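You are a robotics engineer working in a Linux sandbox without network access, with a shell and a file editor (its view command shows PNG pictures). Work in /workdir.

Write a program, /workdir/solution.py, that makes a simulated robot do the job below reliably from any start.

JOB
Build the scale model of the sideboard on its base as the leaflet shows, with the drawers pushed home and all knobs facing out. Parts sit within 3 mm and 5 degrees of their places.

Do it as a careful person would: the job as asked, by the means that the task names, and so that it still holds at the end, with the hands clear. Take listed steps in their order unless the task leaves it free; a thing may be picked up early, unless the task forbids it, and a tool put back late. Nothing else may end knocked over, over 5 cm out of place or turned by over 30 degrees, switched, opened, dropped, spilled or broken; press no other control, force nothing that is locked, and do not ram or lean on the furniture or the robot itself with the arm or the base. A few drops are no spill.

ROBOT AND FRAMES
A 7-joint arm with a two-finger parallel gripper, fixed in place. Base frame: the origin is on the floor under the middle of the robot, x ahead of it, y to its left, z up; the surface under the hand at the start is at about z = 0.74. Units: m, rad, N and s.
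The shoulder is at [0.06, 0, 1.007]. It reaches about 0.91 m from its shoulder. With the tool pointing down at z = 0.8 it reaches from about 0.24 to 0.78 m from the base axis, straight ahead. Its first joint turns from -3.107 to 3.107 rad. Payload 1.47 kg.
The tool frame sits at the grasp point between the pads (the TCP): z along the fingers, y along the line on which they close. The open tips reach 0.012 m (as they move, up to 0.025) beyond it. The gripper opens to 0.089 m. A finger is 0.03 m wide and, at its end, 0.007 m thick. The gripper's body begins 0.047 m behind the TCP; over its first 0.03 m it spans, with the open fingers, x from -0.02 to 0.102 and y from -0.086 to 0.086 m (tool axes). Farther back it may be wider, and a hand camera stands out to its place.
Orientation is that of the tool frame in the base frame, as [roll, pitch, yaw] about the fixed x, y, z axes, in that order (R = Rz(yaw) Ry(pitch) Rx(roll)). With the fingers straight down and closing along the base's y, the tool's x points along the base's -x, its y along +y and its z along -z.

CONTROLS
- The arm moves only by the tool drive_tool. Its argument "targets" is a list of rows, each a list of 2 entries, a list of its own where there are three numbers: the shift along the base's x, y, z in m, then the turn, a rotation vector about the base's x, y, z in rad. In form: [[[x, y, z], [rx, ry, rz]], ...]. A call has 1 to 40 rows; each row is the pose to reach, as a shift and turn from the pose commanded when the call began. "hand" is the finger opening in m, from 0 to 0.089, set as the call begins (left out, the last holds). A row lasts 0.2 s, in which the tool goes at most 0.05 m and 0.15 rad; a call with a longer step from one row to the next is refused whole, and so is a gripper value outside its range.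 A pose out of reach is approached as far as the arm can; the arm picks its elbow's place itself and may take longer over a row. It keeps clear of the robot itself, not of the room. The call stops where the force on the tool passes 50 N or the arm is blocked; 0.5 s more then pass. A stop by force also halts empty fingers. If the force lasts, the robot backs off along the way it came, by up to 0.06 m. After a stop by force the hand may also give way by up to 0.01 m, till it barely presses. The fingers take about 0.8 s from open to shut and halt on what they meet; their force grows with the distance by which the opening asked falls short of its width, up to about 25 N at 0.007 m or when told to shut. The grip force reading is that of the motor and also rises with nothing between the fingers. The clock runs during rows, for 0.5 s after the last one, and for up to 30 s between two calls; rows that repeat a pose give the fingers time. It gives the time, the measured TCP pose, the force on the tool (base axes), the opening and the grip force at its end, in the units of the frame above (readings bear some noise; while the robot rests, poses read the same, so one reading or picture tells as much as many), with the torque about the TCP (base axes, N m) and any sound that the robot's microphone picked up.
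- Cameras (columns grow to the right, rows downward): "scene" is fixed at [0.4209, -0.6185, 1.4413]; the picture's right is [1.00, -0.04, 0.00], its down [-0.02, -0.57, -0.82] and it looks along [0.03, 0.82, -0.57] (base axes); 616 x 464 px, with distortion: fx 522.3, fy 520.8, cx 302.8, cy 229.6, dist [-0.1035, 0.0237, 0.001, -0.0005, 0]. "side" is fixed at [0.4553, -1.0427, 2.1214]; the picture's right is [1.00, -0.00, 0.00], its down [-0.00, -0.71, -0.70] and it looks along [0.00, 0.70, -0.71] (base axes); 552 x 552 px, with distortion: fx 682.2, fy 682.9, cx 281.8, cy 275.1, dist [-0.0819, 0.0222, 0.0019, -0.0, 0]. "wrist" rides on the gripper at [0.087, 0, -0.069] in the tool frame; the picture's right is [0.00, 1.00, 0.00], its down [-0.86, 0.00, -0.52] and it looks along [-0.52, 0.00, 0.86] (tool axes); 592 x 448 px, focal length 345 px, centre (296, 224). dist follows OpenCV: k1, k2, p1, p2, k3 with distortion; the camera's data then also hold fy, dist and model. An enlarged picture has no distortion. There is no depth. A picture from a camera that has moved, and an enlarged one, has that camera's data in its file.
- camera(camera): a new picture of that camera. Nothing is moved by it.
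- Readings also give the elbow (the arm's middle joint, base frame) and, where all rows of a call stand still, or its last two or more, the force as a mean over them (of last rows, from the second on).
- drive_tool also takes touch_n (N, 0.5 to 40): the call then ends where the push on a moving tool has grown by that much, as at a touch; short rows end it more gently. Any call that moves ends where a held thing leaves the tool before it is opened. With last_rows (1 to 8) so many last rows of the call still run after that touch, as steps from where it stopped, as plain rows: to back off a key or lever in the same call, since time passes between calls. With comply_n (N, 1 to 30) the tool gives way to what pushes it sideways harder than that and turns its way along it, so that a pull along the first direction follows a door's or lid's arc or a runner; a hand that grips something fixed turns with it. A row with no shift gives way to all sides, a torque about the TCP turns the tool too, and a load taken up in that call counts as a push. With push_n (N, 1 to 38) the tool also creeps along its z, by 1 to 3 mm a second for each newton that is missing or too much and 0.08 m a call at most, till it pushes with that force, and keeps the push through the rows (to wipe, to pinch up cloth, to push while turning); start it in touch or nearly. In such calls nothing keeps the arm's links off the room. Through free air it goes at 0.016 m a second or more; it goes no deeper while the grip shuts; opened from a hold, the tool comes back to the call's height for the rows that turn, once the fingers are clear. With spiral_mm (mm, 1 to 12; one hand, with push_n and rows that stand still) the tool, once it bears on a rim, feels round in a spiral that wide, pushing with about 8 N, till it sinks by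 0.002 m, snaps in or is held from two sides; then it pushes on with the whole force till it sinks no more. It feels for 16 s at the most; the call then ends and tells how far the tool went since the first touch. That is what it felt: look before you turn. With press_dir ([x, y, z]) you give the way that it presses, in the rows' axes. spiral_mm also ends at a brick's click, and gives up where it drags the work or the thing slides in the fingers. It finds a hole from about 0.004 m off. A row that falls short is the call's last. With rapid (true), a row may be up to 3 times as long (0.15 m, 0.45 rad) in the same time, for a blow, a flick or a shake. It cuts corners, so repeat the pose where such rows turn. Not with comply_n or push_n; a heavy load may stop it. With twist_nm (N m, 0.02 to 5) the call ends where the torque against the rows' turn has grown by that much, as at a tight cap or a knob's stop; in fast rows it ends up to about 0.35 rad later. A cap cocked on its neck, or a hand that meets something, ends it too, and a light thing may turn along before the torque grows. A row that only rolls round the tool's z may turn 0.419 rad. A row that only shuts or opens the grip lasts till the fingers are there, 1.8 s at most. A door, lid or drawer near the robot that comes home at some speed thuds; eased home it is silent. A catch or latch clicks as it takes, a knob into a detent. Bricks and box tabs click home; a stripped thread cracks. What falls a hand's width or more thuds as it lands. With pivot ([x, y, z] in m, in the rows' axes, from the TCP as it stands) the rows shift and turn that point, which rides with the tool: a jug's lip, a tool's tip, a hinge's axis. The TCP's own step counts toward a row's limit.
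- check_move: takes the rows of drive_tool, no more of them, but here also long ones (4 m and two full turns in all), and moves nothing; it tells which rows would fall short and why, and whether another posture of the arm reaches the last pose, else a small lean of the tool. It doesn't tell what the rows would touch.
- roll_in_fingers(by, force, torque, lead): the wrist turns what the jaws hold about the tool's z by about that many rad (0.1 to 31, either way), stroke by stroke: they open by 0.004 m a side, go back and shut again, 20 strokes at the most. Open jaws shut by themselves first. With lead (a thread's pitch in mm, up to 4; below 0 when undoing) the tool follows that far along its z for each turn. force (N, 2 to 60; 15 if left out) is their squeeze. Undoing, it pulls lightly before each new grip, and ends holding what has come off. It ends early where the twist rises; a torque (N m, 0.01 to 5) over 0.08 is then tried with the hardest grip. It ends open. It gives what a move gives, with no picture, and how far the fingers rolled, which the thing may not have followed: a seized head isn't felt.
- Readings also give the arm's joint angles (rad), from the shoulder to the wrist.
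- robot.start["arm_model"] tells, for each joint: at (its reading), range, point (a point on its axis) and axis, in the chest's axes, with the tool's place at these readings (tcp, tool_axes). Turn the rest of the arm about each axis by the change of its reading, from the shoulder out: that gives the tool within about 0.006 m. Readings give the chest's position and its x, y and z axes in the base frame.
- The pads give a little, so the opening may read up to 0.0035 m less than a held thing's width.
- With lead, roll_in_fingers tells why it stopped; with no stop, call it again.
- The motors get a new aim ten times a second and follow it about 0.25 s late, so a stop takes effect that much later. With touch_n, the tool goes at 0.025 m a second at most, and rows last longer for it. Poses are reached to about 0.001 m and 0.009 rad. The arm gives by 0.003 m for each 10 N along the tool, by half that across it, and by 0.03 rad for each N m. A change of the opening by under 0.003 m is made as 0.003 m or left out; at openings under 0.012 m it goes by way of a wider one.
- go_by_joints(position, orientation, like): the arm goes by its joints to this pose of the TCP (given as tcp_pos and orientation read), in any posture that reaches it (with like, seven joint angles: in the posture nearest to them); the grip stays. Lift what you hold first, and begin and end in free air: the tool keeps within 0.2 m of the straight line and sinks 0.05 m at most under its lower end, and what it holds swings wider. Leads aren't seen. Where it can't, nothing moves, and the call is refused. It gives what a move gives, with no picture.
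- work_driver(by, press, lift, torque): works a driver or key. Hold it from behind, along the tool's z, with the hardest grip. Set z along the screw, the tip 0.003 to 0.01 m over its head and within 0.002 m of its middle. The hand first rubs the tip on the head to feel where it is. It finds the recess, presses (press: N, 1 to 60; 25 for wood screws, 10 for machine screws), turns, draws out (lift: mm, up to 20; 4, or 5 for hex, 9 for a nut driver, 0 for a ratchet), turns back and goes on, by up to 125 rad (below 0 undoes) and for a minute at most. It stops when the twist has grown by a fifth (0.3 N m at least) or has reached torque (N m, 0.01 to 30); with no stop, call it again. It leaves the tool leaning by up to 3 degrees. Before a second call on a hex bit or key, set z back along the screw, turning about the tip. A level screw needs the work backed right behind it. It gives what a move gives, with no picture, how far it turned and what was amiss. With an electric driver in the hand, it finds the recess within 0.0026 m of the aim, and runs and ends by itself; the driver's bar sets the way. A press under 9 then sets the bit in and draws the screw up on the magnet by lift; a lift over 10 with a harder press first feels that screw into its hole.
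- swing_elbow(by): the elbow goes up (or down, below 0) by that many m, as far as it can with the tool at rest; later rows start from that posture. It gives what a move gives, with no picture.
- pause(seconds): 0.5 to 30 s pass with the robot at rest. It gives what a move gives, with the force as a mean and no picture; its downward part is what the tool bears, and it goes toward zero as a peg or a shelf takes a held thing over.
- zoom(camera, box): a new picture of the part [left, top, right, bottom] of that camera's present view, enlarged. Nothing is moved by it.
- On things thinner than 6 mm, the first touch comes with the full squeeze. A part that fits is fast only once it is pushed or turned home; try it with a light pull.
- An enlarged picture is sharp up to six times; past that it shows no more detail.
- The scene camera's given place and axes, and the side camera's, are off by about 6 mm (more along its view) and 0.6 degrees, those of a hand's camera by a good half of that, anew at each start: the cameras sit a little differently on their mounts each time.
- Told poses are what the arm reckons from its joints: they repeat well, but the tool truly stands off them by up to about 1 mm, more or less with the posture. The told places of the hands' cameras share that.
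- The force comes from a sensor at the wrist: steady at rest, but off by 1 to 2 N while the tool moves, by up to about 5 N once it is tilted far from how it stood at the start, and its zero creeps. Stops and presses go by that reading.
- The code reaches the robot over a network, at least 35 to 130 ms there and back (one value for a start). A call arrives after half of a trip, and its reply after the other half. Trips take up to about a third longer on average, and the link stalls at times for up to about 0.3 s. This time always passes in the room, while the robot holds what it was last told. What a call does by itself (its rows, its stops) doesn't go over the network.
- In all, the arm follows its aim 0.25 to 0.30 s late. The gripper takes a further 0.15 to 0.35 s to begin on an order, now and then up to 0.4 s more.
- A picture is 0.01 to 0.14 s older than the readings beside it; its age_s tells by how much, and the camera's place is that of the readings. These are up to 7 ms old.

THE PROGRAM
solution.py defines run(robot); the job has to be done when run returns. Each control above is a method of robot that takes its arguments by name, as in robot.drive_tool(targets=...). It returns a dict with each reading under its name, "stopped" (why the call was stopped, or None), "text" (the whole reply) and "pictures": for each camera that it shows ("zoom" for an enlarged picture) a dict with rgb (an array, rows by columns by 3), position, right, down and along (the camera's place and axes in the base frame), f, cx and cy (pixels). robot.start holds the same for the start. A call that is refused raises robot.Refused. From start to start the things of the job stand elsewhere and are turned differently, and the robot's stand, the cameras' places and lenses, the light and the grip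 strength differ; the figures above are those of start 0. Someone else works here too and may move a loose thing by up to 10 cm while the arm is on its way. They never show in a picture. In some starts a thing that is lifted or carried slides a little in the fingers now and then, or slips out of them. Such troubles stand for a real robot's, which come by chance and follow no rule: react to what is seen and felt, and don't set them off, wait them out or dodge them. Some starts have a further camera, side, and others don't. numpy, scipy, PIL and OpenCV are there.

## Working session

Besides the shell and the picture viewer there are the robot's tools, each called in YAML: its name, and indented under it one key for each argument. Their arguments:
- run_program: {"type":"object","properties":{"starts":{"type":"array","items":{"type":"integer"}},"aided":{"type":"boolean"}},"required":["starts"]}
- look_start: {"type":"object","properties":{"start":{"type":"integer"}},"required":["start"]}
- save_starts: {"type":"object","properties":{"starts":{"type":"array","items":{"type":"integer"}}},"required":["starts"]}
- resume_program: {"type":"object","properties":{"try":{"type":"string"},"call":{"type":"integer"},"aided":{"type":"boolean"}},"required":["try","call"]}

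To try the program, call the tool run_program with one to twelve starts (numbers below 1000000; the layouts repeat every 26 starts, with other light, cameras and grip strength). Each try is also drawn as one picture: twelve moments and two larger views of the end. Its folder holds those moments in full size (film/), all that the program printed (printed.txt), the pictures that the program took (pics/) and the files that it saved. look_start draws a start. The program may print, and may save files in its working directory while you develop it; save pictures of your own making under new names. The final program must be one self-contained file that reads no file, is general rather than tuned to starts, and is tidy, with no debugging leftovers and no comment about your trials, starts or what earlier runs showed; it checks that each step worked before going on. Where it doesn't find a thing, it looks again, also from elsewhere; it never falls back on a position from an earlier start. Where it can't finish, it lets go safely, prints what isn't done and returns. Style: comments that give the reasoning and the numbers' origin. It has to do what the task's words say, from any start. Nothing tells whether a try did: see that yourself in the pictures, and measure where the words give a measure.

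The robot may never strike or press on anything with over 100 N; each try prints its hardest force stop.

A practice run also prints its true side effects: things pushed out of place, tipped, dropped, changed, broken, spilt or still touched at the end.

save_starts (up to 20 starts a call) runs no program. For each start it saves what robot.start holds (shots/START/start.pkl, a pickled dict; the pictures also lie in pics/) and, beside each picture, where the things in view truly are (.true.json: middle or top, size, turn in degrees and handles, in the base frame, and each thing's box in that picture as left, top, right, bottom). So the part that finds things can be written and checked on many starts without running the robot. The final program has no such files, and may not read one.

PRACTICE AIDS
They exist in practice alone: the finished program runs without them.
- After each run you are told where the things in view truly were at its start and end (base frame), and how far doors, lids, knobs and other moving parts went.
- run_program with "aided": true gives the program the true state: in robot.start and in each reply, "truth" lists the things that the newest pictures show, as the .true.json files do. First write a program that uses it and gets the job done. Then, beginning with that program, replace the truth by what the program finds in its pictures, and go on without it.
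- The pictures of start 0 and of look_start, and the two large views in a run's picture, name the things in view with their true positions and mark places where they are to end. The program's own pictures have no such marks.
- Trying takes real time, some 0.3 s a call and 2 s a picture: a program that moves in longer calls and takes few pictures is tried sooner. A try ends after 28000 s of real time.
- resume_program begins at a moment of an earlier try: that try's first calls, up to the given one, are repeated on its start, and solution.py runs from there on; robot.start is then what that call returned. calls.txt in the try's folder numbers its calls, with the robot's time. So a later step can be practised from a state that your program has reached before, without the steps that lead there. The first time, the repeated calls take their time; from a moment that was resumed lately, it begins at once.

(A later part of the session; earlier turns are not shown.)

```bash
cd /workdir && sed -n 1,330p src/f_job.py
```

```text
# ---------------------------------------------------------------------------- planning

def way_out(tool):
    """The steepest way up that runs along the pads."""
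    way = Z - tool[2, 1] * tool[:3, 1]
    return way / np.linalg.norm(way)


class Move:
    """A part, the grasp on it, and the pose in which it is to be let go at a place."""

    def __init__(self, part, grasp, place, goal, cost, raising=None):
        self.part, self.grasp, self.place, self.goal, self.cost, self.raising = part, grasp, place, goal, cost, raising
        self.tool, self.opening, self.depth = grasp.tool, grasp.opening, grasp.depth
        if raising:
            self.tool, self.opening = inverse(part.frame) @ raising.start, Raising.OPENING


class Raising:
    """The tool's path as one pad takes a lying board by an edge and swings it up about the opposite one.

    It ends with the open fingers round the edge; shutting them brings the board to the pose in frame.
    From a flat surface the pad has only the edge's end face to bear on, so it presses the board's
    foot against a stop, slide mm away. Where it can pass under the edge, no stop is needed.
    """

    # With this opening, a lean of 5 degrees keeps the other finger above the board.
    OPENING, FLAT, UNDER = 50.0, 5.0, 35.0

    def __init__(self, frame, grasp, lean, last_lean, slide=0.0):
        up, normal = frame[:3, :3] @ grasp.up, frame[:3, 1] * np.sign(frame[2, 1])
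        axis, slope, aside = np.cross(up, normal), np.degrees(np.arctan2(up[2], normal[2])), self.OPENING / 2 - 2
        edge = apply(frame, grasp.point) - 2 * normal
        foot, self.flat = edge - (grasp.lever + slide) * up, lean == self.FLAT
        # On its way the pad presses 4 mm towards a stop, which gives.
        depth, press = (-0.6, 4.0) if self.flat else (6.0, 0.0)
        last = max(slope, 90 - last_lean - np.degrees(aside / (grasp.lever - grasp.depth / 2)))
        beside = shifted(frame @ grasp.tool, aside * normal + (grasp.depth - depth) * up)

        def tool(share, radius):
            contact = foot + radius * spin(axis, share * (last - slope))[:3, :3] @ up
            return shifted(turned(beside, edge, axis, 90 - lean - share * (last_lean - lean) - slope), contact - edge)

        self.swing = lambda share: tool(share, grasp.lever - press * (1 + share) / 2)
        self.frame = turned(shifted(frame, -(slide + press) * up), foot - press * up, axis, 90 - last_lean - slope)
        self.start, self.end = tool(0.0, grasp.lever + slide + 4), self.frame @ grasp.tool

    def path(self):
        """From 4 mm off the edge to the end."""
        swing = [self.swing(share) for share in np.linspace(0, 1, 21)]
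        return [self.start] + line(self.start, swing[0], 4.0) + swing[1:] + line(swing[-1], self.end, 4.0)


class Drag:
    """A part, the tool's pose on it as the fingertips bear on it, and the pose that it is dragged to."""

    def __init__(self, part, tool, opening, end):
        self.part, self.tool, self.opening, self.end, self.depth = part, inverse(part.frame) @ tool, opening, end, 5.0


def toppled(part):
    """The part's pose once nothing props it up: on the bench, on the face that is lowest now."""
    # A door that lies on its knob stays as it is.
    if part.solids().span(Z)[0] < TABLE + 1 and part.solids().span(Z)[1] < TABLE + 16 and part.kind is DOOR:
        return part.frame
    ups = np.r_[part.frame[:3, :3].T, -part.frame[:3, :3].T]
    up = ups[np.argmax(ups[:, 2] / np.tile(part.kind.size, 2))]
    turn = pose(turn=Rotation.align_vectors([Z], [up])[0].as_rotvec()) @ pose(turn=turn_of(part.frame))
    return pose(part.frame[:3, 3] * (1, 1, 0)) @ resting(part.kind.body, turn)


@contextlib.contextmanager
def supposing(part, frame):
    """Lets the planner see the part at another pose for a while."""
    kept, part.frame = part.frame, frame
    try:
        yield
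    finally:
        part.frame = kept


class Planner:
    """Works out, without moving, how the hand can bring a part to its place."""

    def __init__(self, joints, bench):
        self.joints, self.bench = joints, bench

    def crowding(self, tool, openings, obstacles, way=-Z, stroke=0.0):
        """0 if the hand is free to come to this pose along the way and to leave it upwards; it grows as room gets short."""
        # Leaning by more than about 65 degrees, the wrist would come down to the bench.
        if tool[2, 2] > -0.4 or min(map(self.joints.spare_reach, (tool, shifted(tool, -way * (stroke + 20))))) < 2:
            return np.inf
        body, least = sum((fingers(opening) for opening in openings), HAND_BODY), 5.0
        for shift in (0 * Z, 10 * way_out(tool), 25 * way_out(tool), -way * stroke / 2):
            least = body.at(shifted(tool, shift)).gap(obstacles, least)
            if least < 0.6:
                return np.inf
        return 0.3 * max(0.0, 3 - least) if self.joints.forearm(tool).gap(obstacles, 10.0) > 5 else np.inf

    def effort(self, tool, *surroundings):
        crowding = self.crowding(tool, *surroundings)
        return crowding if crowding == np.inf else crowding + self.joints.strain(tool)

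    def effort_at(self, place, tool, grasp, obstacles):
        """The least effort of delivering to the place, and how far short of it the part is let go."""
        for short in place.shorts:
            effort = self.effort(shifted(tool, -short * place.way), (grasp.width, grasp.release), obstacles,
                                 place.way, place.stroke - short)
            if effort < np.inf:
                break
        return effort, short

    def stops(self, part):
        """The low things near a board against which it can be raised."""
        return [thing for thing in self.bench.holders + self.bench.parts
                if thing is not part and not thing.seated and (thing in self.bench.holders or thing.kind in (PLANK, DRAWER))
                and thing.solids().gap(part.solids(), 250.0) < 250]

    def slide_to_stop(self, part, up, lever):
        """How far a flat board has to slide, with the edge that up points to last, to stand squarely at a stop; or None."""
        stops, up = self.stops(part), np.array(up)
        solids, steps = solids_of(stops), np.arange(-3.0, 45.0)
        foot = part.frame[:3, 3] - (lever / 2 + steps[:, None]) * up
        hits = [solids.contain(foot + side * np.cross(up, Z)) for side in (-20, 20)]
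        if not all(hit.any() for hit in hits):
            return None
        slides = [steps[hit.argmax()] for hit in hits]
        there = part.kind.body.solids.at(shifted(part.frame, -np.mean(slides) * up))
        # 6 mm between the two probes is a skew of 9 degrees, which the push straightens out.
        if np.ptp(slides) > 6 or there.gap(solids) < -9 or there.gap(self.bench.obstacles(part, *stops)) < -1.5:
            return None
        return max(0.0, np.mean(slides) - 0.5)

    def raising(self, part, grasp, obstacles, slide_to_stop):
        """The least effort of raising a board into the grasp, and the way to do it."""
        up, best = part.frame[:3, :3] @ grasp.up, (np.inf, None)
        # The edge must not be the lower one, and the board's foot must be about level.
        if not grasp.lever or not -0.04 < up[2] < 0.75 or abs(up[0] * part.frame[1, 1] - up[1] * part.frame[0, 1]) > 0.26:
            return best
        # A finger's tip needs 10 mm under the edge.
        ways = [(Raising.UNDER, Raising.UNDER)] * bool(apply(part.frame, grasp.point)[2] > TABLE + 10)
        slide = slide_to_stop(part, tuple(up), grasp.lever) if abs(part.frame[2, 1]) > 0.998 else None
        ways += [(Raising.FLAT, last_lean, slide) for last_lean in (35.0, 15.0) if slide is not None]
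        for way in (Raising(part.frame, grasp, *way) for way in ways):
            effort = 2.0 if part.kind.body.solids.at(way.frame).gap(obstacles) > -8 else np.inf
            for tool in itertools.chain((way.start, way.end), map(way.swing, np.linspace(0, 1, 6))):
                if effort < best[0]:
                    # A tip that slides on the surface is checked 2 mm above it.
                    effort = max(effort, 2 + self.crowding(shifted(tool, 2.0 * way.flat * Z), (Raising.OPENING,), obstacles))
            if effort < best[0]:
                effort += max(map(self.joints.strain, (way.start, way.end)))
                best = min(best, (effort, way), key=lambda option: option[0])
        return best

    def direct(self, parts, places, limit=np.inf):
        """The easiest move of one of the parts to one of the places, or None."""
        best = None
        for part in parts if places else ():
            obstacles, slides = self.bench.obstacles(part), functools.cache(self.slide_to_stop)
            for grasp in itertools.takewhile(lambda grasp: grasp.cost < limit, part.kind.grasps):
                taking, raising = self.effort(part.frame @ grasp.tool, (grasp.width, grasp.opening), obstacles), None
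                if taking == np.inf:
                    taking, raising = self.raising(part, grasp, obstacles, slides)
                for place, turn in itertools.product(places if taking < limit else (), part.kind.alike):
                    cost = grasp.cost + taking + place.cost
                    if cost < limit:
                        cost += self.effort_at(place, place.frame @ turn @ grasp.closed, grasp, obstacles)[0]
                    if cost < limit:
                        best, limit = Move(part, grasp, place, place.frame @ turn, cost, raising), cost
        return best

    def cost_from(self, part, frame, places, limit):
        """What it would cost to move the part on to one of the places if it lay at this pose."""
        with supposing(part, frame):
            move = self.direct([part], places, limit)
        return move.cost if move else np.inf

    def spots(self, part):
        """Places where a part can be set down, in groups, the handiest first."""
        kind, others = part.kind, [other.frame for other in self.bench.parts if other is not part]
        for holder in self.bench.holders:
            spots = [holder.frame @ spot for spot in holder.kind.spots if kind in holder.kind.kinds]
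            free = [spot for spot in spots if all(np.linalg.norm((spot - other)[:2, 3]) > 12 for other in others)]
            for rests in ([UPRIGHT], kind.sideways) if free else ():
                yield [Place(kind, shifted(spot @ spin(Z, turn) @ rest, (resting(kind.shape, rest) - resting(kind.shape))[:3, 3]),
                             -Z, 18, holder=holder) for spot, turn, rest in itertools.product(free, (0, 180), rests)]
        for rest in kind.rests:
            middles = itertools.islice(self.bench.bare_spots(np.linalg.norm(kind.size) / 2 + 8), 8)
            yield [Place(kind, pose(middle) @ spin(Z, turn) @ resting(kind.shape, rest), -Z, 8, (0, 5))
                   for middle, turn in itertools.product(middles, range(0, 360, 45))]

    def stages(self, part, place):
        """Those of the spots from which the part can get on to the place, by way of the handier ones if need be."""
        goals = [place]
        for spots in self.spots(part):
            for spot in spots:
                spot.cost = 1 + self.cost_from(part, spot.frame, goals, 3.0 if spot.frame[2, 2] > 0.9 else 20.0)
            stages = [spot for spot in spots if spot.cost < np.inf]
            goals += stages
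            yield stages

    def way_down(self, part, grasp, held, place):
        """The stage at which a part that is held so is best set down, and its pose there; or None."""
        obstacles = self.bench.obstacles(part)
        for stages in self.stages(part, place):
            options = [(stage, stage.frame @ turn) for stage in stages for turn in part.kind.alike]
            costs = [stage.cost + self.effort_at(stage, goal @ inverse(held), grasp, obstacles)[0] for stage, goal in options]
            if min(costs, default=np.inf) < np.inf:
                return options[np.argmin(costs)]
        return None

    def berths(self, part):
        """Poses in which a board lies on the bench with one of its edges squarely 10 mm before a stop."""
        flat = toppled(part)
        for stop in self.stops(part) if part.kind.sideways else ():
            for side, edge in itertools.product(range(0, 360, 90), repeat=2):
                frame = spin(Z, heading(stop.frame[:3, 0]) + side)
                out, along = frame[:3, :2].T
                turn = wrapped(heading(out) - heading(flat[:3, 0]) + edge)
                away = stop.solids().span(out)[1] + 10 + part.kind.size[2 * (edge % 180 > 0)] / 2
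                low, high = stop.solids().span(along)
                for offset in np.linspace(low + 28, high - 28, int((high - low) / 36)) if abs(turn) < 110 else ():
                    yield pose(away * out + offset * along + flat[2, 3] * Z) @ spin(Z, turn) @ pose(turn=turn_of(flat))

    def drag_to(self, part, end):
        """The straight drag to this pose, or None if something is in the way."""
        others, frames = solids_of(self.bench.things(part)), line(part.frame, end, 10.0)
        room = min(part.solids().gap(others) - 1.0, 4.0)
        with supposing(part, end):
            free = part.shape.solids.at(toppled(part)).gap(others) > 0 and self.bench.inside(end[:3, 3]) > 25
        if free and all(part.shape.solids.at(frame).gap(others, 5.0) > room for frame in frames):
            # To turn a board, the two tips stand well apart.
            opening = 50.0 * (angle_between(part.frame, end) > 5)
            changes = [frames[k] @ inverse(part.frame) for k in np.linspace(0, len(frames) - 1, 5).astype(int)]
            tool = self.press_on(part, part.frame[:3, 3], -Z, opening, changes)
            return None if tool is None else Drag(part, tool, opening, end)
        return None

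    def drag(self, part, places, limit):
        """The first drag on the shortest way to where the part can go straight to one of the places, or None."""
        ways = [(self.bench.base.frame @ spin(Z, angle))[:3, 0] for angle in range(-90, 270, 45)]
        shifts = [length * way for length in (30, 45, 65, 90, 120, 160) for way in ways]

        def first_drags():
            for shift in shifts:
                drag = self.drag_to(part, shifted(part.frame, shift))
                if drag:
                    yield drag, shifted(toppled(part), shift), shift / np.linalg.norm(shift)

        drags = []
        for drag, frame, way in first_drags():
            # It must also do if the part lags 10 mm behind the fingers.
            if self.cost_from(part, shifted(frame, -10 * way), places, limit) < limit:
                return drag
            drags.append((drag, frame))
        others = solids_of(self.bench.things(part))
        berths = [berth for berth in self.berths(part) if part.shape.solids.at(berth).gap(others) > 4
                  and self.cost_from(part, berth, places, limit) < limit]
        if distance(toppled(part), part.frame) < 1.5:
            drags.insert(0, (None, part.frame))
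        for drag, frame in drags:
            with supposing(part, frame):
                for berth in sorted(berths, key=lambda berth: distance(berth, frame) + angle_between(berth, frame)):
                    onward = self.drag_to(part, berth)
                    if onward:
                        return drag or onward
        return None

    def press_on(self, part, point, way, opening, changes):
        """The easiest pose in which the fingertips, coming along the way towards the point, meet
        the part, and from which the hand is free to make the changes of pose; or None."""
        obstacles, best, limit = self.bench.obstacles(part).grown(1.5), None, np.inf
        # Open fingers may lean only so that both tips touch.
        for lean, turn, axis in itertools.product((0, -15, 15, -30, 30), range(0, 360, 90), (Y,) if opening else (X, Y)):
            tool = spin(Z, heading(part.frame[:3, 0]) + turn) @ spin(X, 180) @ spin(axis, lean)
            corners = fingers(opening).at(tool).corners().reshape(-1, 3)
            tip = corners[corners[:, 2] < corners[:, 2].min() + 0.5].mean(0)
            tool = touching(shifted(tool, point - tip), way, opening, part.solids())
            cost = abs(lean) / 20 + (axis is Y)
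            for change in [np.eye(4), *changes]:
                if cost < limit:
                    cost += self.effort(change @ tool, (opening,), obstacles)
            if cost < limit:
                best, limit = tool, cost
        return best

    def next_step(self, parts, place):
        """A move to the place, or else a move or a drag that leads towards one; None if there is none.

        The hand turns a part by a quarter turn at most, so one that has fallen over may take several moves.
        """
        goals, step = [place], self.direct(parts, [place])
        for stages in self.stages(parts[0], place) if step is None else ():
            goals += stages
            step = self.direct(parts, stages)
            if step:
                break
        if step:
            return step
        drags = filter(None, (self.drag(part, goals, 3.0 if place.kind is PLANK else 20.0) for part in parts))
        return min(drags, key=lambda drag: distance(drag.part.frame, drag.end), default=None)


# ---------------------------------------------------------------------------- the job

class Builder:
    """Picks parts up and puts them in their places."""

    def __init__(self, arm, bench):
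        self.arm, self.bench, self.planner = arm, bench, Planner(arm.joints, bench)
        # The part in the hand, the grasp on it, its pose in the tool frame and where it came from.
        self.part = self.grasp = self.held = self.origin = None

    def holding(self):
        return self.part is not None and abs(self.arm.opening - self.grasp.width) < 2.0

    # ------------------------------------------------------------------------ seeing

    def look_round(self, part, place, frame):
        """Views of the part, at about this pose, and its place; also the hand's error against the place.

        The arm's own idea of its pose is off by up to 1 mm, differently in each posture, and the
        fixed cameras' by as much. So each view is first shifted to agree with the things round
        the place. The fixed cameras matter: the hand's camera sees a pinched board edge on.
        """
        points = (part.shape.solids.at(frame) + part.shape.solids.at(place.frame)).corners()
        guides = [place.holder] if place.holder else [self.bench.base] + [
            wall for wall in self.bench.parts if wall.seated and wall.kind in (END, DIVIDER)]
        guide = Shape.joined([(thing.shape, inverse(place.frame) @ thing.frame) for thing in guides])
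        blockers = self.bench.obstacles(part, *guides) + part.shape.solids.at(frame)
```

```bash
cd /workdir && sed -n 330,700p src/f_job.py
```

```text
        blockers = self.bench.obstacles(part, *guides) + part.shape.solids.at(frame)
        views, errors = [self.arm.look(points)] + self.bench.watch(points), []
        for view in views:
            fit = refine([view], guide, place.frame, leeway(1, 1, 0.3, 0.03, 0.03, 0.15), blockers)
            if place.holder and fit.score < 0.8:
                # A holder is loose, and gives way by some mm when a board is raised against it.
                moved = locate([view], guide, place.frame, leeway(10, 10, 0, 0, 0, 4), leeway(2, 2, 0.3, 0.03, 0.03, 1), blockers)
                fit = moved if moved.score > fit.score + 0.1 else fit
            errors.append(place.frame @ inverse(fit.frame) if fit.score > 0.6 else np.eye(4))
            view.told = errors[-1] @ view.told
        views[0].robot = views[0].robot.at(errors[0])
        return views, errors[0]

    def other_way(self, views, part, fit):
        """The turn by which a part that has fallen is another way round than in the fit, and the better fit; or Nones.

        What tells its ways round apart may have been hidden while it lay. Chance gives a wrong way up to 10 more evidence.
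        """
        best, lead = (None, None), max(fit.evidence, 20) + 12
        for turn in part.kind.mistakes() if part.strayed else ():
            other = refine(views, part.shape, fit.frame @ turn, leeway(3, 3, 3, 2, 2, 2), self.bench.obstacles(part),
                           reaches=(5, 2, 1, 0.6))
            if other.evidence > lead and angle_between(part.kind.nearest(turn, UPRIGHT), UPRIGHT) > 1:
                best, lead = (turn, other), other.evidence
        return best

    def look_in_hand(self, place):
        """Measures how the part sits between the pads; gives the shift of the place, as the arm reckons."""
        part = self.part
        if not self.holding():
            raise Trouble(f"the {part.kind.name} has left the fingers")
        views, error = self.look_round(part, place, self.arm.at @ self.held)
        tool, others = error @ self.arm.at, self.bench.obstacles(part)
        pivot = tool @ pose((tip_reach(self.grasp.width) - self.grasp.depth / 2) * Z)
        spread = leeway(1.0, 0.7, 1.0, 0.7, 1.0, 0.7)
        fit = refine(views, part.shape, tool @ self.held, spread, others, pivot)
        # Once flat between the pads, it can only slide along them and turn about their normal.
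        flat = inverse(self.grasp.flat)
        for held, span, turn, step in ((self.held, 10, 15, 1.0), (flat, 10, 15, 1.0), (flat, 26, 60, 2.0)):
            if held is self.held or fit.score < 0.7:
                slid = locate(views, part.shape, tool @ held, leeway(span, 0, span, 0, turn, 0), step * spread,
                              others, pivot, step)
                # A wide search finds a few edges by chance, at a pose in which the others are hidden.
                fit = slid if slid.score > fit.score + 0.03 and (step == 1.0 or slid.evidence > 12) else fit
        turn, other = self.other_way(views, part, fit)
        if other:
            self.held, self.origin.frame = inverse(tool) @ other.frame, self.origin.frame @ turn
            raise Trouble(f"the {part.kind.name} is another way round than it seemed")
        if fit.score < 0.55:
            raise Trouble(f"the {part.kind.name} does not sit in the hand as it should")
        self.held = inverse(tool) @ fit.frame
        return inverse(error)

    def come_over(self, step):
        """Goes over the step's part and measures it from there; gives whether it lies as was planned for."""
        arm, part, before = self.arm, step.part, step.part.frame
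        tool = before @ step.tool
        hover = arm.joints.within_reach(shifted(tool, (step.depth + 35) * way_out(tool)))
        stations = [hover]
        if part.kind is PLANK:
            # Its ends are out of sight from the middle.
            stations.insert(0, arm.joints.within_reach(shifted(hover, 150 * hover[:3, 0] * (1, 1, 0) + 70 * Z)))
        views = []
        for station in stations:
            arm.travel(station, self.bench.obstacles(), opening=step.opening)
            views.append(arm.look(part.solids().corners()))
        # One view tells height and tilt less well than they are known, so at first these are held.
        fit = Fit(before)
        for span, turn, slack, grid in ((6, 4, 1, 1.0), (6, 4, 3, 1.0), (20, 15, 2, 2.0)):
            if fit.score < 0.8:
                found = locate(views, part.shape, before, leeway(span, span, 0, 0, 0, turn),
                               leeway(2, 2, 0.4 * slack, 0.5 * slack, 0.5 * slack, 1.5), self.bench.obstacles(part), step=grid)
                fit = found if found.score > fit.score + 0.05 else fit
        if fit.score < 0.7:
            raise Trouble(f"the {part.kind.name} is not where it was")
        part.frame = fit.frame
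        return distance(part.frame, before) < 4 and angle_between(part.frame, before) < 3

    def look_at_seat(self, part, place):
        """Measures a part that has been let go at its place; if the hand hides it, also from the front."""
        arm, views, along = self.arm, [], np.abs(place.way @ place.frame[:3, :3])
        arm.go(arm.joints.within_reach(shifted(arm.aim, 30 * Z)), hand=max(arm.opening, 50.0) / 1000)
        for rolls in (None, (135, -135), (-135, 135)):
            if rolls:
                self.bench.move_to_view(place.frame[:3, 3], 260, rolls=(*rolls, 90, -90, 0), slants=(31, 15))
            views += self.look_round(part, place, place.frame)[0]
            fit = locate(views, part.shape, place.frame, leeway(*(2 + 11 * along), 0, 1.2, 0), leeway(*(1 + along), 1, 1, 1),
                         self.bench.obstacles(part), place.frame)
            print(f"  seated: {apply(inverse(place.frame), fit.frame[:3, 3]).round(1)} {angle_between(fit.frame, place.frame):.1f} {fit.score:.2f}/{fit.shown:.0f} proud {place.proud(fit.frame, part.shape.points).max():.1f}")  # DEV
            if fit.score > 0.7 and fit.shown > 45 and not part.strayed:
                break
        other = self.other_way(views, part, fit)[1]
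        if other:
            part.frame = other.frame
            raise Trouble(f"the {part.kind.name} is the wrong way round")
        if fit.score < 0.6 or not place.holds(fit.frame):
            raise Trouble(f"the {part.kind.name} is not in its place")
        part.frame = fit.frame

    # ------------------------------------------------------------------------ handling

    def raise_board(self, part, raising):
        """Swings a lying board up between the open fingers."""
        arm, start = self.arm, raising.start
        stopped = arm.go(shifted(start, 12 * Z))
        # On a flat surface the tip has to be within 0.8 mm of it, the height of the board's chamfer.
        beyond = 4.0 * raising.flat
        height = arm.feel(shifted(start, -beyond * Z), 3.0) - beyond
        if stopped or height > 2.0:
            raise Trouble(f"the fingers met something on their way to the {part.kind.name}")
        if arm.follow([shifted(tool, (height + 0.3) * raising.flat * Z) for tool in raising.path()] + [raising.end]):
            raise Trouble(f"the {part.kind.name} cannot be raised")
        part.frame = raising.frame

    def pick(self, part, grasp, place):
        """Takes the part and lifts it free; from inside the place, it is drawn out the way it went in."""
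        arm = self.arm
        tool = part.frame @ grasp.tool
        there = distance(arm.aim, tool) < 1
        stopped = not there and arm.go(shifted(tool, (grasp.depth + 5) * way_out(tool)))
        floor = fingers(grasp.width + 5).at(shifted(tool, -2.5 * Z)).gap(self.bench.obstacles()) < 0
        if floor and grasp.depth < 6 and not stopped:
            # The tips ride over a thin edge's chamfer unless they are pressed down beside it; 2.5 mm gives 8 N.
            arm.grip(grasp.width + 5)
            arm.feel(shifted(tool, -4 * Z), 3.0)
            arm.go(shifted(arm.aim, -2.5 * Z))
        elif stopped or not there and arm.feel(tool) > 1.0:
            raise Trouble(f"the fingers met something on their way to the {part.kind.name}")
        # 12 mm under the width gives the full squeeze, and keeps the tips off the bench if they miss.
        arm.grip(grasp.width - 12 if grasp.width > 24 else 0.0)
        self.part, self.grasp, self.held = part, grasp, inverse(grasp.closed)
        if not self.holding():
            raise Trouble(f"the fingers did not close on the {part.kind.name}")
        if place.contains(part.frame):
            stuck = arm.feel(shifted(tool, -(place.stroke + 5) * place.way), 8.0)
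        else:
            self.origin = Place(part.kind, part.frame, -Z, 18, holder=self.bench.holder_of(part))
            stuck = arm.go(shifted(tool, 20 * Z), 10.0)
        if stuck:
            self.release(arm.at @ self.held)
            raise Trouble(f"the {part.kind.name} did not come free")
        arm.aim = arm.at

    def drag(self, part, tool, end):
        """Slides the part over the bench under the fingertips, whose rubber grips better than the bench."""
        arm = self.arm
        arm.go(shifted(tool, 6 * Z))
        arm.feel(shifted(tool, -3 * Z), 4.0)
        held = inverse(part.frame) @ arm.aim
        arm.rub([shifted(frame, (part.frame - frame)[2, 3] * Z) @ held for frame in line(part.frame, end, 5.0)], 6.0)
        part.frame = end
        part.frame = toppled(part)
        arm.go(shifted(arm.aim, 25 * Z))

    def slide_in(self, tool, way, beyond):
        """Feels along the way to the tool pose, giving way to chamfers; gives how far short it ends."""
        arm, unloaded = self.arm, self.arm.force
        for _ in range(4):
            left = arm.feel(shifted(tool, beyond * way)) - beyond
            if left < 1.2:
                break
            # Pressed 2 mm further, about 5 N, a chamfer pushes towards the opening.
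            stop = arm.aim
            arm.follow([shifted(stop, 2.0 * way)] * 2)
            push = arm.force - unloaded
            aside = push - (push @ way) * way
            print(f"  left {left:.1f} push {(push @ tool[:3, :3]).round(1)}")  # DEV
            if np.linalg.norm(aside) < 0.8 and -push @ way > 1.5:
                break
            nudge = 0.5 * aside / max(np.linalg.norm(aside), 0.8)
            tool = shifted(tool, nudge)
            arm.go(shifted(stop, nudge - way))
        return left

    def put(self, place, goal):
        """Brings the held part along the place's way, by touch, and lets it go."""
        arm, part, obstacles = self.arm, self.part, self.bench.obstacles(self.part)

        def tool_at(shift, back):
            return shifted(shift @ goal @ inverse(self.held), place.lift - back * place.way)

        def let_go_at():
            effort, short = self.planner.effort_at(place, goal @ inverse(self.held), self.grasp, obstacles)
            if effort == np.inf:
                raise Trouble(f"the {part.kind.name} has slid too far in the fingers")
            return short

        let_go_at()
        arm.travel(tool_at(np.eye(4), place.stroke + 25), obstacles, part.shape.solids.at(self.held))
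        shift, short = self.look_in_hand(place), let_go_at()
        across = [axis for axis in goal[:3, :3].T if abs(axis @ place.way) < 0.5]
        # Clearances and chamfers take up about 1 mm, so after two misses it is tried that far to each side.
        for offset in ((0, 0), (0, 0), (1, 0), (-1, 0), (0, 1), (0, -1)):
            for _ in range(3):
                if arm.go(tool_at(shift, place.stroke + 4)):
                    raise Trouble(f"the {part.kind.name} touched something")
                shift, short = shifted(self.look_in_hand(place), np.dot(offset, across)), let_go_at()
                if distance(tool_at(shift, place.stroke + 4), arm.aim) < 2.0:
                    break
            arm.go(tool_at(shift, place.stroke + 3))
            # The walls are loose, and would tip if a drawer were pushed far beyond home.
            left = self.slide_in(tool_at(shift, short), place.way, 0.0 if short else 2.0 if place.lift.any() else 3.5)
            print(f"  left {left:.1f} short {short}")  # DEV
            if left < 1.2:
                self.release(goal if place.cost else shifted(goal, -short * place.way))
                return
        raise Trouble(f"the {part.kind.name} does not go in")

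    def release(self, frame):
        arm = self.arm
        arm.grip(self.grasp.release)
        self.part.frame, self.part = frame, None
        arm.go(shifted(arm.aim, (self.grasp.depth + 6) * way_out(arm.aim)), 15.0)

    def carry_out(self, step, place):
        """Does a step on the way to the place."""
        part = step.part
        if isinstance(step, Drag):
            self.drag(part, part.frame @ step.tool, step.end)
            return
        if step.raising:
            # The way is worked out anew, for the pose that has just been measured.
            raising = self.planner.raising(part, step.grasp, self.bench.obstacles(part), self.planner.slide_to_stop)[1]
            if not raising:
                return
            self.raise_board(part, raising)
        self.pick(part, step.grasp, place)
        self.put(step.place, step.goal)

    def push_home(self, part, place):
        """Pushes the part where it stands proudest, with shut fingertips; gives whether it felt home."""
        arm, kind = self.arm, part.kind
        # A drawer is pushed by its knob, and the others on top: in the middle, or at an end that is up.
        points = [(0, -46, -3)] if kind is DRAWER else [kind.size * (x, 0, 0.5) for x in (0, -0.35, 0.35)]
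        proud = place.proud(part.frame, points)
        point = points[proud.argmax() if np.ptp(proud) > 2 else 0]
        back = -(proud.max() + 6) * place.way
        with supposing(part, place.frame):
            home = self.planner.press_on(part, apply(place.frame, point), place.way, 0.0, [pose(back / 2), pose(back)])
        if home is None:
            raise Trouble(f"the fingers cannot get at the {kind.name}")
        arm.travel(shifted(home, back), self.bench.obstacles(), opening=0.0)
        unloaded = arm.force
        left = arm.feel(shifted(home, 2 * place.way), 4.0) - 2
        touched = left > -2 or (unloaded - arm.force) @ place.way > 1.5
        print(f"  pushed {left:.1f} {touched}")  # DEV
        if left > 1.5 and kind is PLANK:
            # It rests on the tenons. Turns 1 mm apart cannot pass over their 1.2 mm chamfers.
            arm.rub([shifted(arm.aim, spin(Z, 360 * radius)[:3, 0] * radius) for radius in np.linspace(0.5, 3.5, 36)], 5.0)
            left = (home - arm.at)[:3, 3] @ place.way
            print(f"  rubbed {left:.1f}")  # DEV
        arm.go(shifted(home, back), 15.0)
        return touched and left < 1.5

    def seat(self, part, place):
        """Sees that a part at its place is home, and pushes it if it is not."""
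        def proud():
            return place.proud(part.frame, part.shape.points).max()

        for _ in range(3):
            felt_home = proud() > 1.0 and self.push_home(part, place)
            self.look_at_seat(part, place)
            # The pictures tell the depth to about 1.5 mm; a touch is surer.
            if proud() < (4.0 if felt_home else 2.2):
                part.frame, part.seated = place.frame, True
                return
        raise Trouble(f"the {part.kind.name} does not go home")

    def set_down(self, place):
        """Gets the held part out of the hand; gives whether it now stands at a known spot."""
        arm, part = self.arm, self.part
        stuck = place.contains(arm.at @ self.held) and arm.feel(shifted(arm.aim, -place.way * place.stroke), 8.0) > 5
        if not stuck:
            # From another spot the next try is not the same as the one that failed.
            stage = self.planner.way_down(part, self.grasp, self.held, place)
            for spot, goal in filter(None, (stage, (self.origin, self.origin.frame))):
                with contextlib.suppress(Trouble):
                    if self.holding():
                        self.put(spot, goal)
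                        return True
            # It goes in nowhere, so it is lowered onto whatever is at the spot that it came from.
            with contextlib.suppress(Trouble):
                if self.holding():
                    arm.travel(shifted(self.origin.frame @ self.grasp.tool, 50 * Z), self.bench.obstacles(part),
                               part.shape.solids.at(self.held))
            if self.holding():
                arm.feel(shifted(arm.aim, (TABLE - 3 - part.shape.solids.at(arm.aim @ self.held).span(Z)[0]) * Z))
        if self.holding():
            self.release(arm.at @ self.held)
        return False

    def recover(self, part, place):
        """Frees the hand and finds out where the part is now."""
        arm = self.arm
        if self.holding() and self.set_down(place):
            return
        spot = (arm.at @ self.held if self.part else part.frame)[:3, 3]
        self.part = None
        arm.go(arm.joints.within_reach(shifted(arm.aim, 40 * way_out(arm.aim))), 15.0)
        self.bench.find_again(part, spot)

    def fill(self, place):
        """Brings a part home to the place, and begins anew from wherever a mishap leaves it."""
        parts = [part for part in self.bench.parts if part.kind is place.kind and not part.seated]
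        part, moved, tried_seating, troubles = parts[0], False, False, []
        stuck = f"no {place.kind.name} can be taken so that it goes in its place"
        for _ in range(20):
            try:
                inside = place.holds(part.frame)
                tried_seating = inside and not tried_seating
                if tried_seating:
                    self.seat(part, place)
                    return
                # After a mishap the same part comes first: it may lean on one of its fellows.
                step = (inside or moved) and self.planner.next_step([part], place)
                step = step or not inside and self.planner.next_step(parts, place)
                if not step:
                    raise Trouble(stuck)
                part, moved = step.part, True
                if self.come_over(step):
                    self.carry_out(step, place)
            except Trouble as trouble:
                print(f"Trying again: {trouble}.")
                troubles.append(str(trouble))
                self.recover(part, place)
                if troubles.count(stuck) > 1 or troubles.count(troubles[-1]) > 4:
                    raise
        raise Trouble(f"the {place.kind.name} could not be brought home")

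    def build(self, steps):
        """Fills the places step by step, and strikes each from its list when it is done."""
        for places in steps:
            # The order within a step is free, and taking the other parts may free one that has fallen among them.
            for last_turn in (False, True):
                for place in list(places):
                    try:
                        self.fill(place.at(self.bench.base.frame))
                        places.remove(place)
                    except Trouble:
                        if last_turn:
                            raise


def run(robot):
    arm = Arm(robot)
    bench = Bench(arm)
    builder, steps = Builder(arm, bench), [list(places) for places in STEPS]
    try:
        arm.unfold()
        bench.survey()
        builder.build(steps)
    except (Trouble, robot.Refused) as trouble:
        print(f"Stopped: {trouble}. Not in place: {', '.join(place.kind.name for places in steps for place in places)}.")
        with contextlib.suppress(Trouble, robot.Refused):
            if builder.holding():
                builder.set_down(builder.origin)
    else:
        print("The sideboard is built.")
    with contextlib.suppress(Trouble, robot.Refused):
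        arm.rise(TABLE + 300)
```

```bash
cd /workdir && ls runs | tail -30; cat dev/hook.py; cat dev/rec.py; cat dev/state.py; ls dev
```

```text
025_start10
025_start11
025_start12
025_start9
026_start35
027_start1
027_start53
027_start54
027_start55
027_start56
027_start57
027_start58
027_start61
028_start52
028_start56
028_start59
028_start60
028_start62
028_start63
029_start52
029_start56
029_start60
029_start62
029_start63
030_start53
030_start54
030_start55
030_start57
030_start58
030_start59
# ---- dev hook
import pickle as _pickle, sys as _sys, traceback as _tb, time as _time
_LOG=open('log.txt','w'); _N=[0]; _REC=[]; _DEPTH=[0]; _T=[0.0]
_print=print
def print(*a):
    _print(*a,file=_LOG); _LOG.flush()
    if str(a[0]).startswith(('Stopped','The sideboard')): _print(str(a[0])[:90])
def _ps(F):
    return '(%.1f %.1f %.1f | %.1f %.1f %.1f)'%(*F[:3,3],*np.degrees(turn_of(F)))
def _name(shape):
    for k,v in globals().items():
        if v is shape or getattr(v,'shape',None) is shape or getattr(v,'full',None) is shape: return k
    return 'guide'
def _wrap(fn):
    def inner(views,shape,start,*a,**k):
        _DEPTH[0]+=1
        try: fit=fn(views,shape,start,*a,**k)
        finally: _DEPTH[0]-=1
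        caller=_sys._getframe(1).f_code.co_name
        if _DEPTH[0]==0 and caller not in ('detect','fit_from','<genexpr>'):
            print('    #%d %s %s %s pics %s score %.2f shown %d d=%s'%(len(_REC),caller,fn.__name__,_name(shape),[v.number for v in views][-3:],fit.score,fit.shown,_ps(inverse(start)@fit.frame)))
            _REC.append(dict(caller=caller,fn=fn.__name__,views=[v.number for v in views],shape=_name(shape),start=start,args=[_plain(x) for x in a],kw={n:_plain(x) for n,x in k.items()},frame=fit.frame,tolds=[v.told for v in views],guide=_plain(shape) if _name(shape)=='guide' and len(shape.points)<4000 else None))
        return fit
    return inner
def _plain(x):
    if isinstance(x,Solids): return ('Solids',x.axes,x.centres,x.halves)
    if isinstance(x,Shape): return ('Shape',_plain(x.solids),*[getattr(x,n).astype(np.float32) for n in ('points','tangents','normals','chamfers','weights')])
    return x
refine=_wrap(refine); locate=_wrap(locate)
_VIEWS=[]; _vinit=View.__init__
_LENSES=[]
def _init(self,picture,lens,robot=Solids()):
    _vinit(self,picture,lens,robot); self.number=len(_VIEWS)
    if lens not in _LENSES: _LENSES.append(lens)
    _VIEWS.append(dict(png=cv2.imencode('.jpg',picture['rgb'],[1,97,cv2.IMWRITE_JPEG_SAMPLING_FACTOR,cv2.IMWRITE_JPEG_SAMPLING_FACTOR_444])[1],told=self.told,f=self.focal,c=self.centre,robot=_plain(robot),lens=_LENSES.index(lens),call=_R[0].n))
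View.__init__=_init
_CALLS=[]
class _Robot:
    def __init__(s,r): s.r=r; s.start=r.start; s.Refused=r.Refused; s.n=0
    def __getattr__(s,name):
        f=getattr(s.r,name)
        def call(**k):
            rep=f(**k); s.n+=1; _T[0]=rep.get('time_s',_T[0])
            _CALLS.append((s.n,name,k,{a:b for a,b in rep.items() if a not in ('pictures','truth')}))
            if rep.get('stopped'): print('      call %d t=%.0f %s stopped: %s F=%s w=%.1f'%(s.n,_T[0],name,rep['stopped'][:150],rep.get('contact_force'),1000*rep.get('gripper_width',0)))
            extra=[l for l in rep.get('text','').split('\n') if any(w in l.lower() for w in ('sound','heard','short','thud','click'))]
            if extra and not rep.get('stopped'): print('      call %d t=%.0f text: %s'%(s.n,_T[0],' | '.join(extra)[:200]))
            return rep
        return call
def _trace(cls,name,show):
    f=getattr(cls,name)
    def inner(self,*a,**k):
        print('%s call %d t=%.0f cpu=%.0f: %s'%(name,_R[0].n,_T[0],_time.process_time(),show(self,*a)))
        return f(self,*a,**k)
    setattr(cls,name,inner)
_R=[None]
_trace(Builder,'pick',lambda s,p,g,pl:'%s at %s tilt %.0f cost %.2f w %.0f d %.0f tool %s'%(p.kind.name,_ps(p.frame),np.degrees(np.arccos(np.clip(p.frame[2,2],-1,1))),g.cost,g.width,g.depth,np.round(s.arm.joints.polar(p.frame@g.tool))))
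_trace(Builder,'put',lambda s,p,g:'%s w=%.1f q=%s'%(_ps(inverse(s.bench.base.frame)@g),s.arm.opening,s.arm.angles.round(1)))
_trace(Builder,'fill',lambda s,p:'===== %s lens %s'%(p.kind.name,_ps(s.arm.camera.lens.offset)))
_trace(Builder,'drag',lambda s,p,t,e:'%s by %s turn %.0f tool %s'%(p.kind.name,(e-p.frame)[:3,3].round(),angle_between(e,p.frame),np.round(s.arm.joints.polar(t))))
_trace(Builder,'raise_board',lambda s,p,r:'flat %s tilt %.0f tool %s'%(r.flat,np.degrees(np.arccos(abs(p.frame[2,1]))),np.round(s.arm.joints.polar(r.start))))
_trace(Builder,'push_home',lambda s,p,pl:'%s'%(p.kind.name))
_trace(Builder,'set_down',lambda s,p:'')
_trace(Arm,'unfold',lambda s:'q=%s'%s.angles.round(1))
_trace(Bench,'find_again',lambda s,p,spot:'%s at %s spot %s'%(p.kind.name,_ps(p.frame),np.round(spot)))
_STATES=[]
def _state(b):
    return dict(base=b.base.frame,fixtures=[(_name(t.shape),t.frame) for t in b.fixtures+b.holders],green=b.green,top=b.top,
        parts=[(_name(p.shape),p.frame,p.seated) for p in b.parts])
_fill=Builder.fill
def _fill2(self,place):
    _STATES.append(_state(self.bench))
    _fill(self,place)
Builder.fill=_fill2
_DROPS=[]; _search_near=Bench.search_near
def _search_near2(self,views,part,middle,*a):
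    _DROPS.append(dict(part=self.parts.index(part),last=pose(middle),h=0,k=0,views=[v.number for v in views],state=_state(self),truth=None))
    _pickle.dump(_DROPS,open('drops.pkl','wb'))
    ok=_search_near(self,views,part,middle,*a)
    _DROPS[-1]['found']=part.frame if ok else None; _pickle.dump(_DROPS,open('drops.pkl','wb'))
    print('  search_near pics',[v.number for v in views],ok,_ps(part.frame),'cpu=%.0f'%_time.process_time())
    return ok
Bench.search_near=_search_near2
_recover=Builder.recover
def _recover2(self,part,place):
    if 0: _print(('trouble t=%.0f %s'%(_T[0],_sys.exc_info()[1]))[:120])
    _R[0].camera(camera='scene')
    _recover(self,part,place)
Builder.recover=_recover2
_run=run
def run(robot):
    _R[0]=_Robot(robot)
    try: _run(_R[0])
    except Exception:
        t=_tb.format_exc(); print(t); _print(t[-400:])
    finally:
        _pickle.dump(dict(views=_VIEWS,rec=_REC,states=_STATES,lenses=[l.offset for l in _LENSES],calls=_CALLS,start={k:v for k,v in robot.start.items() if k!="pictures"}),open('rec.pkl','wb'))
        _print('end t=%.0f cpu=%.0f'%(_T[0],_time.process_time()))
from dev.lib import *
def loadrec(run):
    R=pickle.load(open(f'/workdir/runs/{run}/rec.pkl','rb'))
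    lenses=[Lens() for l in R['lenses']]
    for l,o in zip(lenses,R['lenses']): l.offset=o
    class L:
        def __getitem__(s,i):
            d=R['views'][i]; t=d['told']
            v=View(dict(rgb=cv2.imdecode(d['png'],1),f=d['f'],cx=d['c'][0],cy=d['c'][1],right=t[:3,0],down=t[:3,1],along=t[:3,2],position=t[:3,3]/1000),lenses[d['lens']],unplain(d['robot'])); v.number=i
            return v
        def __len__(s): return len(R['views'])
        def of(s,r):
            vs=[s[i] for i in r['views']]
            for v,t in zip(vs,r['tolds']): v.told=t
            return vs
    return L(),R['rec'],R
def unplain(x):
    if isinstance(x,tuple) and x and isinstance(x[0],str):
        if x[0]=='Solids': return Solids(*x[1:])
        s=Shape.__new__(Shape); s.solids=unplain(x[1]); s.points,s.tangents,s.normals,s.chamfers,s.weights=[a.astype(float) for a in x[2:]]
        return s
    return x
def shape_of(r):
    if r['shape']=='guide': return unplain(r['guide'])
    g=globals()[r['shape']]
    return g if isinstance(g,Shape) else g.shape
def blockers_of(r): return [unplain(x) for x in r['args'] if isinstance(x,tuple) and isinstance(x[0],str)][0]
if __name__=='__main__':
    run=sys.argv[1]; V,rec,R=loadrec(run)
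    ims=[]
    for a in sys.argv[2:]:
        if a[0]=='r':
            r=rec[int(a[1:])]
            ims+=[draw(v,[Thing(shape_of(r),r['frame'])],1,blockers_of(r)) for v in V.of(r)[-3:]]
        else: ims.append(V[int(a)].image.astype(np.uint8))
    ims=[cv2.resize(i,(592,448)) for i in ims]
    mont(ims,'v/a.png',min(3,len(ims)) if len(ims)!=4 else 2,1.0 if len(ims)<=6 else 0.8)
from dev.rec import *
class FakeArm: pass
def bench_from(st,R):
    b=Bench.__new__(Bench); b.arm=FakeArm(); b.arm.joints=Kinematics(R['start']); b.cameras=[]
    b.green,b.top=st['green'],st['top']; b.fixtures=[]; b.holders=[]; b.parts=[]
    for n,f in st['fixtures']:
        g=globals()[n]
        if isinstance(g,Holder): b.holders.append(Part(g,f))
        else: b.fixtures.append(Thing(g,f))
    b.base=b.fixtures[0]
    for n,f,*r in st['parts']:
        p=Part(globals()[n],f); p.seated=r[-1]; b.parts.append(p)
    return b
X0.npy
b.sh
big.py
brief.sh
cal1.py
cal2.py
cal3.py
calls.py
cfg.py
drop.py
dropview.py
e1.py
ed.py
exp.py
exp2.py
found.pkl
hook.py
lib.py
map.py
mapdrop.py
obs.pkl
py
rec.py
rect.py
show.py
state.py
survey_collect.py
t1.py
t10.py
t11.py
t12.py
t13.py
t14.py
t15.py
t16.py
t17.py
t18.py
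t2.py
t3.py
t4.py
t5.py
t6.py
t7.py
t8.py
t9.py
t_case.py
t_elbow.py
t_find.py
t_find2.py
t_map3.py
t_plan.py
t_plan2.py
t_plan3.py
t_plan4.py
t_way.py
x_hand.py
xlib.py
```

```bash
cd /workdir && grep -n "backboard" runs/027_start54/log.txt | head -30; sed -n '/fill.*wide backboard/,+70p' runs/027_start54/log.txt | cut -c1-220 | head -120
```

```text
217:fill call 271 t=427 cpu=85: ===== wide backboard lens (-4.0 -0.5 1.1 | -0.1 0.1 0.2)
219:pick call 273 t=431 cpu=85: wide backboard at (655.6 114.4 793.2 | 0.3 -0.2 -45.0) tilt 0 cost 0.00 w 4 d 16 tool [ 11. 606. 846. 124.   0.  -0.]
250:fill call 306 t=470 cpu=88: ===== wide backboard lens (-4.0 -0.5 1.1 | -0.1 0.1 0.2)
252:pick call 308 t=474 cpu=89: wide backboard at (683.8 140.4 793.3 | 0.4 -0.5 -45.0) tilt 1 cost 0.00 w 4 d 16 tool [ 13. 639. 846. 122.   0.  -1.]
308:fill call 366 t=538 cpu=94: ===== narrow backboard lens (-4.0 -0.5 1.1 | -0.1 0.1 0.2)
310:pick call 368 t=542 cpu=94: narrow backboard at (603.0 59.6 793.1 | 0.4 -0.0 -45.1) tilt 0 cost 0.00 w 4 d 16 tool [  6. 546. 846. 129.   0.  -0.]
366:fill call 425 t=601 cpu=100: ===== narrow backboard lens (-4.0 -0.5 1.1 | -0.1 0.1 0.2)
368:pick call 427 t=605 cpu=100: narrow backboard at (629.0 87.6 793.1 | 0.3 -0.0 -45.0) tilt 0 cost 0.00 w 4 d 16 tool [  9. 576. 846. 126.   0.  -0.]
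fill call 271 t=427 cpu=85: ===== wide backboard lens (-4.0 -0.5 1.1 | -0.1 0.1 0.2)
    #149 come_over locate WIDE_BOARD pics [122] score 0.99 shown 44 d=(-0.4 -0.4 0.0 | 0.3 0.0 0.0)
pick call 273 t=431 cpu=85: wide backboard at (655.6 114.4 793.2 | 0.3 -0.2 -45.0) tilt 0 cost 0.00 w 4 d 16 tool [ 11. 606. 846. 124.   0.  -0.]
put call 277 t=439 cpu=85: (-123.0 35.0 44.5 | -0.0 0.0 -0.0) w=4.0 q=[ 0.2  0.6  0.   1.6 -0.   1.  -2.2]
    #150 look_round refine guide pics [123] score 0.86 shown 295 d=(-0.6 0.2 -0.2 | 0.0 -0.0 -0.0)
    #151 look_round refine guide pics [124] score 0.94 shown 583 d=(-0.4 -0.2 0.0 | 0.0 -0.0 -0.1)
    #152 look_round refine guide pics [125] score 0.93 shown 572 d=(-0.3 0.3 -0.0 | 0.0 -0.0 -0.1)
    #153 look_in_hand refine WIDE_BOARD pics [123, 124, 125] score 0.96 shown 145 d=(-0.7 -0.1 0.9 | -0.2 0.0 0.4)
    #154 look_in_hand locate WIDE_BOARD pics [123, 124, 125] score 0.96 shown 145 d=(-0.9 -0.2 1.1 | -0.2 -0.0 0.4)
    #155 look_round refine guide pics [126] score 0.82 shown 247 d=(-0.4 0.1 -0.3 | 0.0 -0.0 0.0)
    #156 look_round refine guide pics [127] score 0.93 shown 504 d=(-0.4 -0.1 0.1 | 0.0 -0.0 -0.1)
    #157 look_round refine guide pics [128] score 0.94 shown 558 d=(-0.3 0.2 -0.0 | 0.0 0.0 -0.1)
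    #158 look_in_hand refine WIDE_BOARD pics [126, 127, 128] score 0.97 shown 143 d=(0.1 -0.2 -0.2 | -0.1 -0.0 -0.0)
    #159 look_in_hand locate WIDE_BOARD pics [126, 127, 128] score 0.97 shown 143 d=(0.1 -0.2 -0.2 | -0.1 -0.0 -0.0)
      call 287 t=449 drive_tool stopped: stopped in row 5: the force on the tool changed by as much as was asked; the commanded pose now lies on the row's line, as far along as the tool got F=[-0.4, -0.3, 0.5] w=4.0
  left 91.0 push [-0.2  0.1 -3.2]
  left 91.0 short 0.0
    #160 look_round refine guide pics [129] score 0.84 shown 253 d=(-0.6 -0.1 -0.3 | 0.0 -0.0 -0.0)
    #161 look_round refine guide pics [130] score 0.95 shown 504 d=(-0.4 -0.1 0.1 | 0.0 -0.0 -0.1)
    #162 look_round refine guide pics [131] score 0.94 shown 560 d=(-0.4 0.2 -0.0 | 0.0 0.0 -0.1)
    #163 look_in_hand refine WIDE_BOARD pics [129, 130, 131] score 0.96 shown 143 d=(-0.2 -0.0 0.2 | 0.0 0.0 -0.0)
    #164 look_in_hand locate WIDE_BOARD pics [129, 130, 131] score 0.96 shown 143 d=(-0.2 -0.0 0.2 | 0.0 0.0 -0.0)
      call 294 t=460 drive_tool stopped: stopped in row 29: the force on the tool changed by as much as was asked; the commanded pose now lies on the row's line, as far along as the tool got F=[-0.9, -0.1, 0.8] w=4.0
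  left 1.4 push [-0.1 -1.5 -3.6]
      call 297 t=463 drive_tool stopped: stopped in row 4: the force on the tool changed by as much as was asked; the commanded pose now lies on the row's line, as far along as the tool got F=[-1.2, 0.0, 0.8] w=4.0
  left 1.4 push [ 0.1 -1.  -3.7]
      call 300 t=467 drive_tool stopped: stopped in row 5: the force on the tool changed by as much as was asked; the commanded pose now lies on the row's line, as far along as the tool got F=[-0.6, -0.3, 0.7] w=4.0
  left 1.1 short 0.0
    #165 look_round refine guide pics [132] score 0.80 shown 210 d=(-0.5 -0.6 -0.3 | 0.0 -0.0 0.0)
    #166 look_round refine guide pics [133] score 0.91 shown 324 d=(-0.4 -0.3 -0.1 | 0.0 -0.0 -0.1)
    #167 look_round refine guide pics [134] score 0.91 shown 505 d=(-0.3 0.0 -0.1 | 0.0 0.0 -0.1)
    #168 look_at_seat locate WIDE_BOARD pics [132, 133, 134] score 1.00 shown 63 d=(-0.2 -0.7 0.9 | -0.1 0.3 0.0)
  seated: [-0.2 -0.7  0.9] 0.3 1.00/64 proud 1.1
fill call 306 t=470 cpu=88: ===== wide backboard lens (-4.0 -0.5 1.1 | -0.1 0.1 0.2)
    #169 come_over locate WIDE_BOARD pics [135] score 0.90 shown 44 d=(0.9 -0.5 0.0 | -0.1 0.1 0.1)
pick call 308 t=474 cpu=89: wide backboard at (683.8 140.4 793.3 | 0.4 -0.5 -45.0) tilt 1 cost 0.00 w 4 d 16 tool [ 13. 639. 846. 122.   0.  -1.]
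put call 312 t=481 cpu=89: (123.0 35.0 44.5 | -0.0 0.0 -0.0) w=4.0 q=[ 0.1  0.7  0.1  1.4 -0.1  1.1 -2.1]
    #170 look_round refine guide pics [136] score 0.80 shown 243 d=(0.1 -0.5 -0.3 | 0.0 -0.0 -0.0)
    #171 look_round refine guide pics [137] score 0.94 shown 451 d=(-0.1 -0.7 -0.1 | 0.0 0.0 -0.1)
    #172 look_round refine guide pics [138] score 0.94 shown 563 d=(-0.4 -0.7 -0.1 | 0.0 -0.0 -0.1)
    #173 look_in_hand refine WIDE_BOARD pics [136, 137, 138] score 0.93 shown 146 d=(-2.1 0.0 1.0 | -0.3 0.6 0.4)
    #174 look_in_hand locate WIDE_BOARD pics [136, 137, 138] score 0.94 shown 146 d=(-2.4 -0.2 1.3 | -0.2 0.6 0.4)
    #175 look_round refine guide pics [139] score 0.81 shown 228 d=(-0.1 -0.7 -0.3 | 0.0 -0.0 0.0)
    #176 look_round refine guide pics [140] score 0.93 shown 443 d=(-0.2 -0.7 -0.1 | 0.0 0.0 -0.1)
    #177 look_round refine guide pics [141] score 0.93 shown 567 d=(-0.2 -0.4 -0.1 | 0.0 -0.0 -0.1)
    #178 look_in_hand refine WIDE_BOARD pics [139, 140, 141] score 0.95 shown 146 d=(-0.0 -0.3 -0.2 | 0.0 -0.1 -0.0)
    #179 look_in_hand locate WIDE_BOARD pics [139, 140, 141] score 0.95 shown 146 d=(-0.0 -0.3 -0.2 | 0.0 -0.1 -0.0)
      call 322 t=490 drive_tool stopped: stopped in row 5: the force on the tool changed by as much as was asked; the commanded pose now lies on the row's line, as far along as the tool got F=[-0.4, -0.4, 0.6] w=4.0
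  left 90.8 push [-0.2 -0.2 -3.5]
  left 90.8 short 0.0
    #180 look_round refine guide pics [142] score 0.77 shown 223 d=(-0.0 -0.5 -0.3 | 0.0 0.0 -0.0)
    #181 look_round refine guide pics [143] score 0.94 shown 443 d=(-0.2 -0.6 -0.1 | 0.0 0.0 -0.1)
    #182 look_round refine guide pics [144] score 0.94 shown 567 d=(-0.2 -0.4 -0.1 | 0.0 -0.0 -0.1)
    #183 look_in_hand refine WIDE_BOARD pics [142, 143, 144] score 0.95 shown 146 d=(-0.3 0.0 0.5 | 0.0 0.1 -0.0)
    #184 look_in_hand locate WIDE_BOARD pics [142, 143, 144] score 0.95 shown 146 d=(-0.5 -0.1 0.6 | 0.0 0.1 -0.0)
      call 329 t=501 drive_tool stopped: stopped in row 30: the force on the tool changed by as much as was asked; the commanded pose now lies on the row's line, as far along as the tool got F=[-0.5, -0.5, 1.0] w=4.0
  left 1.5 push [ 0.2 -1.4 -4. ]
      call 332 t=504 drive_tool stopped: stopped in row 5: the force on the tool changed by as much as was asked; the commanded pose now lies on the row's line, as far along as the tool got F=[-0.2, -0.5, 0.6] w=4.0
  left 1.4 push [ 0.1 -1.5 -3.8]
      call 335 t=508 drive_tool stopped: stopped in row 4: the force on the tool changed by as much as was asked; the commanded pose now lies on the row's line, as far along as the tool got F=[-0.6, -0.3, 0.8] w=4.0
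  left 1.4 push [ 0.4 -1.3 -3.8]
      call 338 t=511 drive_tool stopped: stopped in row 4: the force on the tool changed by as much as was asked; the commanded pose now lies on the row's line, as far along as the tool got F=[-0.2, -0.4, 0.9] w=4.0
  left 1.4 push [ 0.2 -0.8 -3.9]
  left 1.4 short 0.0
    #185 look_round refine guide pics [145] score 0.80 shown 224 d=(0.1 -0.4 -0.3 | 0.0 -0.0 0.0)
    #186 look_round refine guide pics [146] score 0.93 shown 443 d=(-0.2 -0.6 -0.1 | 0.0 0.0 -0.1)
    #187 look_round refine guide pics [147] score 0.94 shown 567 d=(-0.1 -0.3 -0.1 | 0.0 -0.0 -0.1)
    #188 look_in_hand refine WIDE_BOARD pics [145, 146, 147] score 0.96 shown 146 d=(0.2 -0.1 -0.4 | -0.0 0.0 -0.0)
    #189 look_in_hand locate WIDE_BOARD pics [145, 146, 147] score 0.96 shown 146 d=(0.3 -0.0 -0.5 | -0.0 0.2 0.0)
      call 346 t=518 drive_tool stopped: stopped in row 6: the force on the tool changed by as much as was asked; the commanded pose now lies on the row's line, as far along as the tool got F=[-0.2, -0.5, 0.4] w=4.0
  left 90.6 push [-0.  -0.4 -3.2]
```

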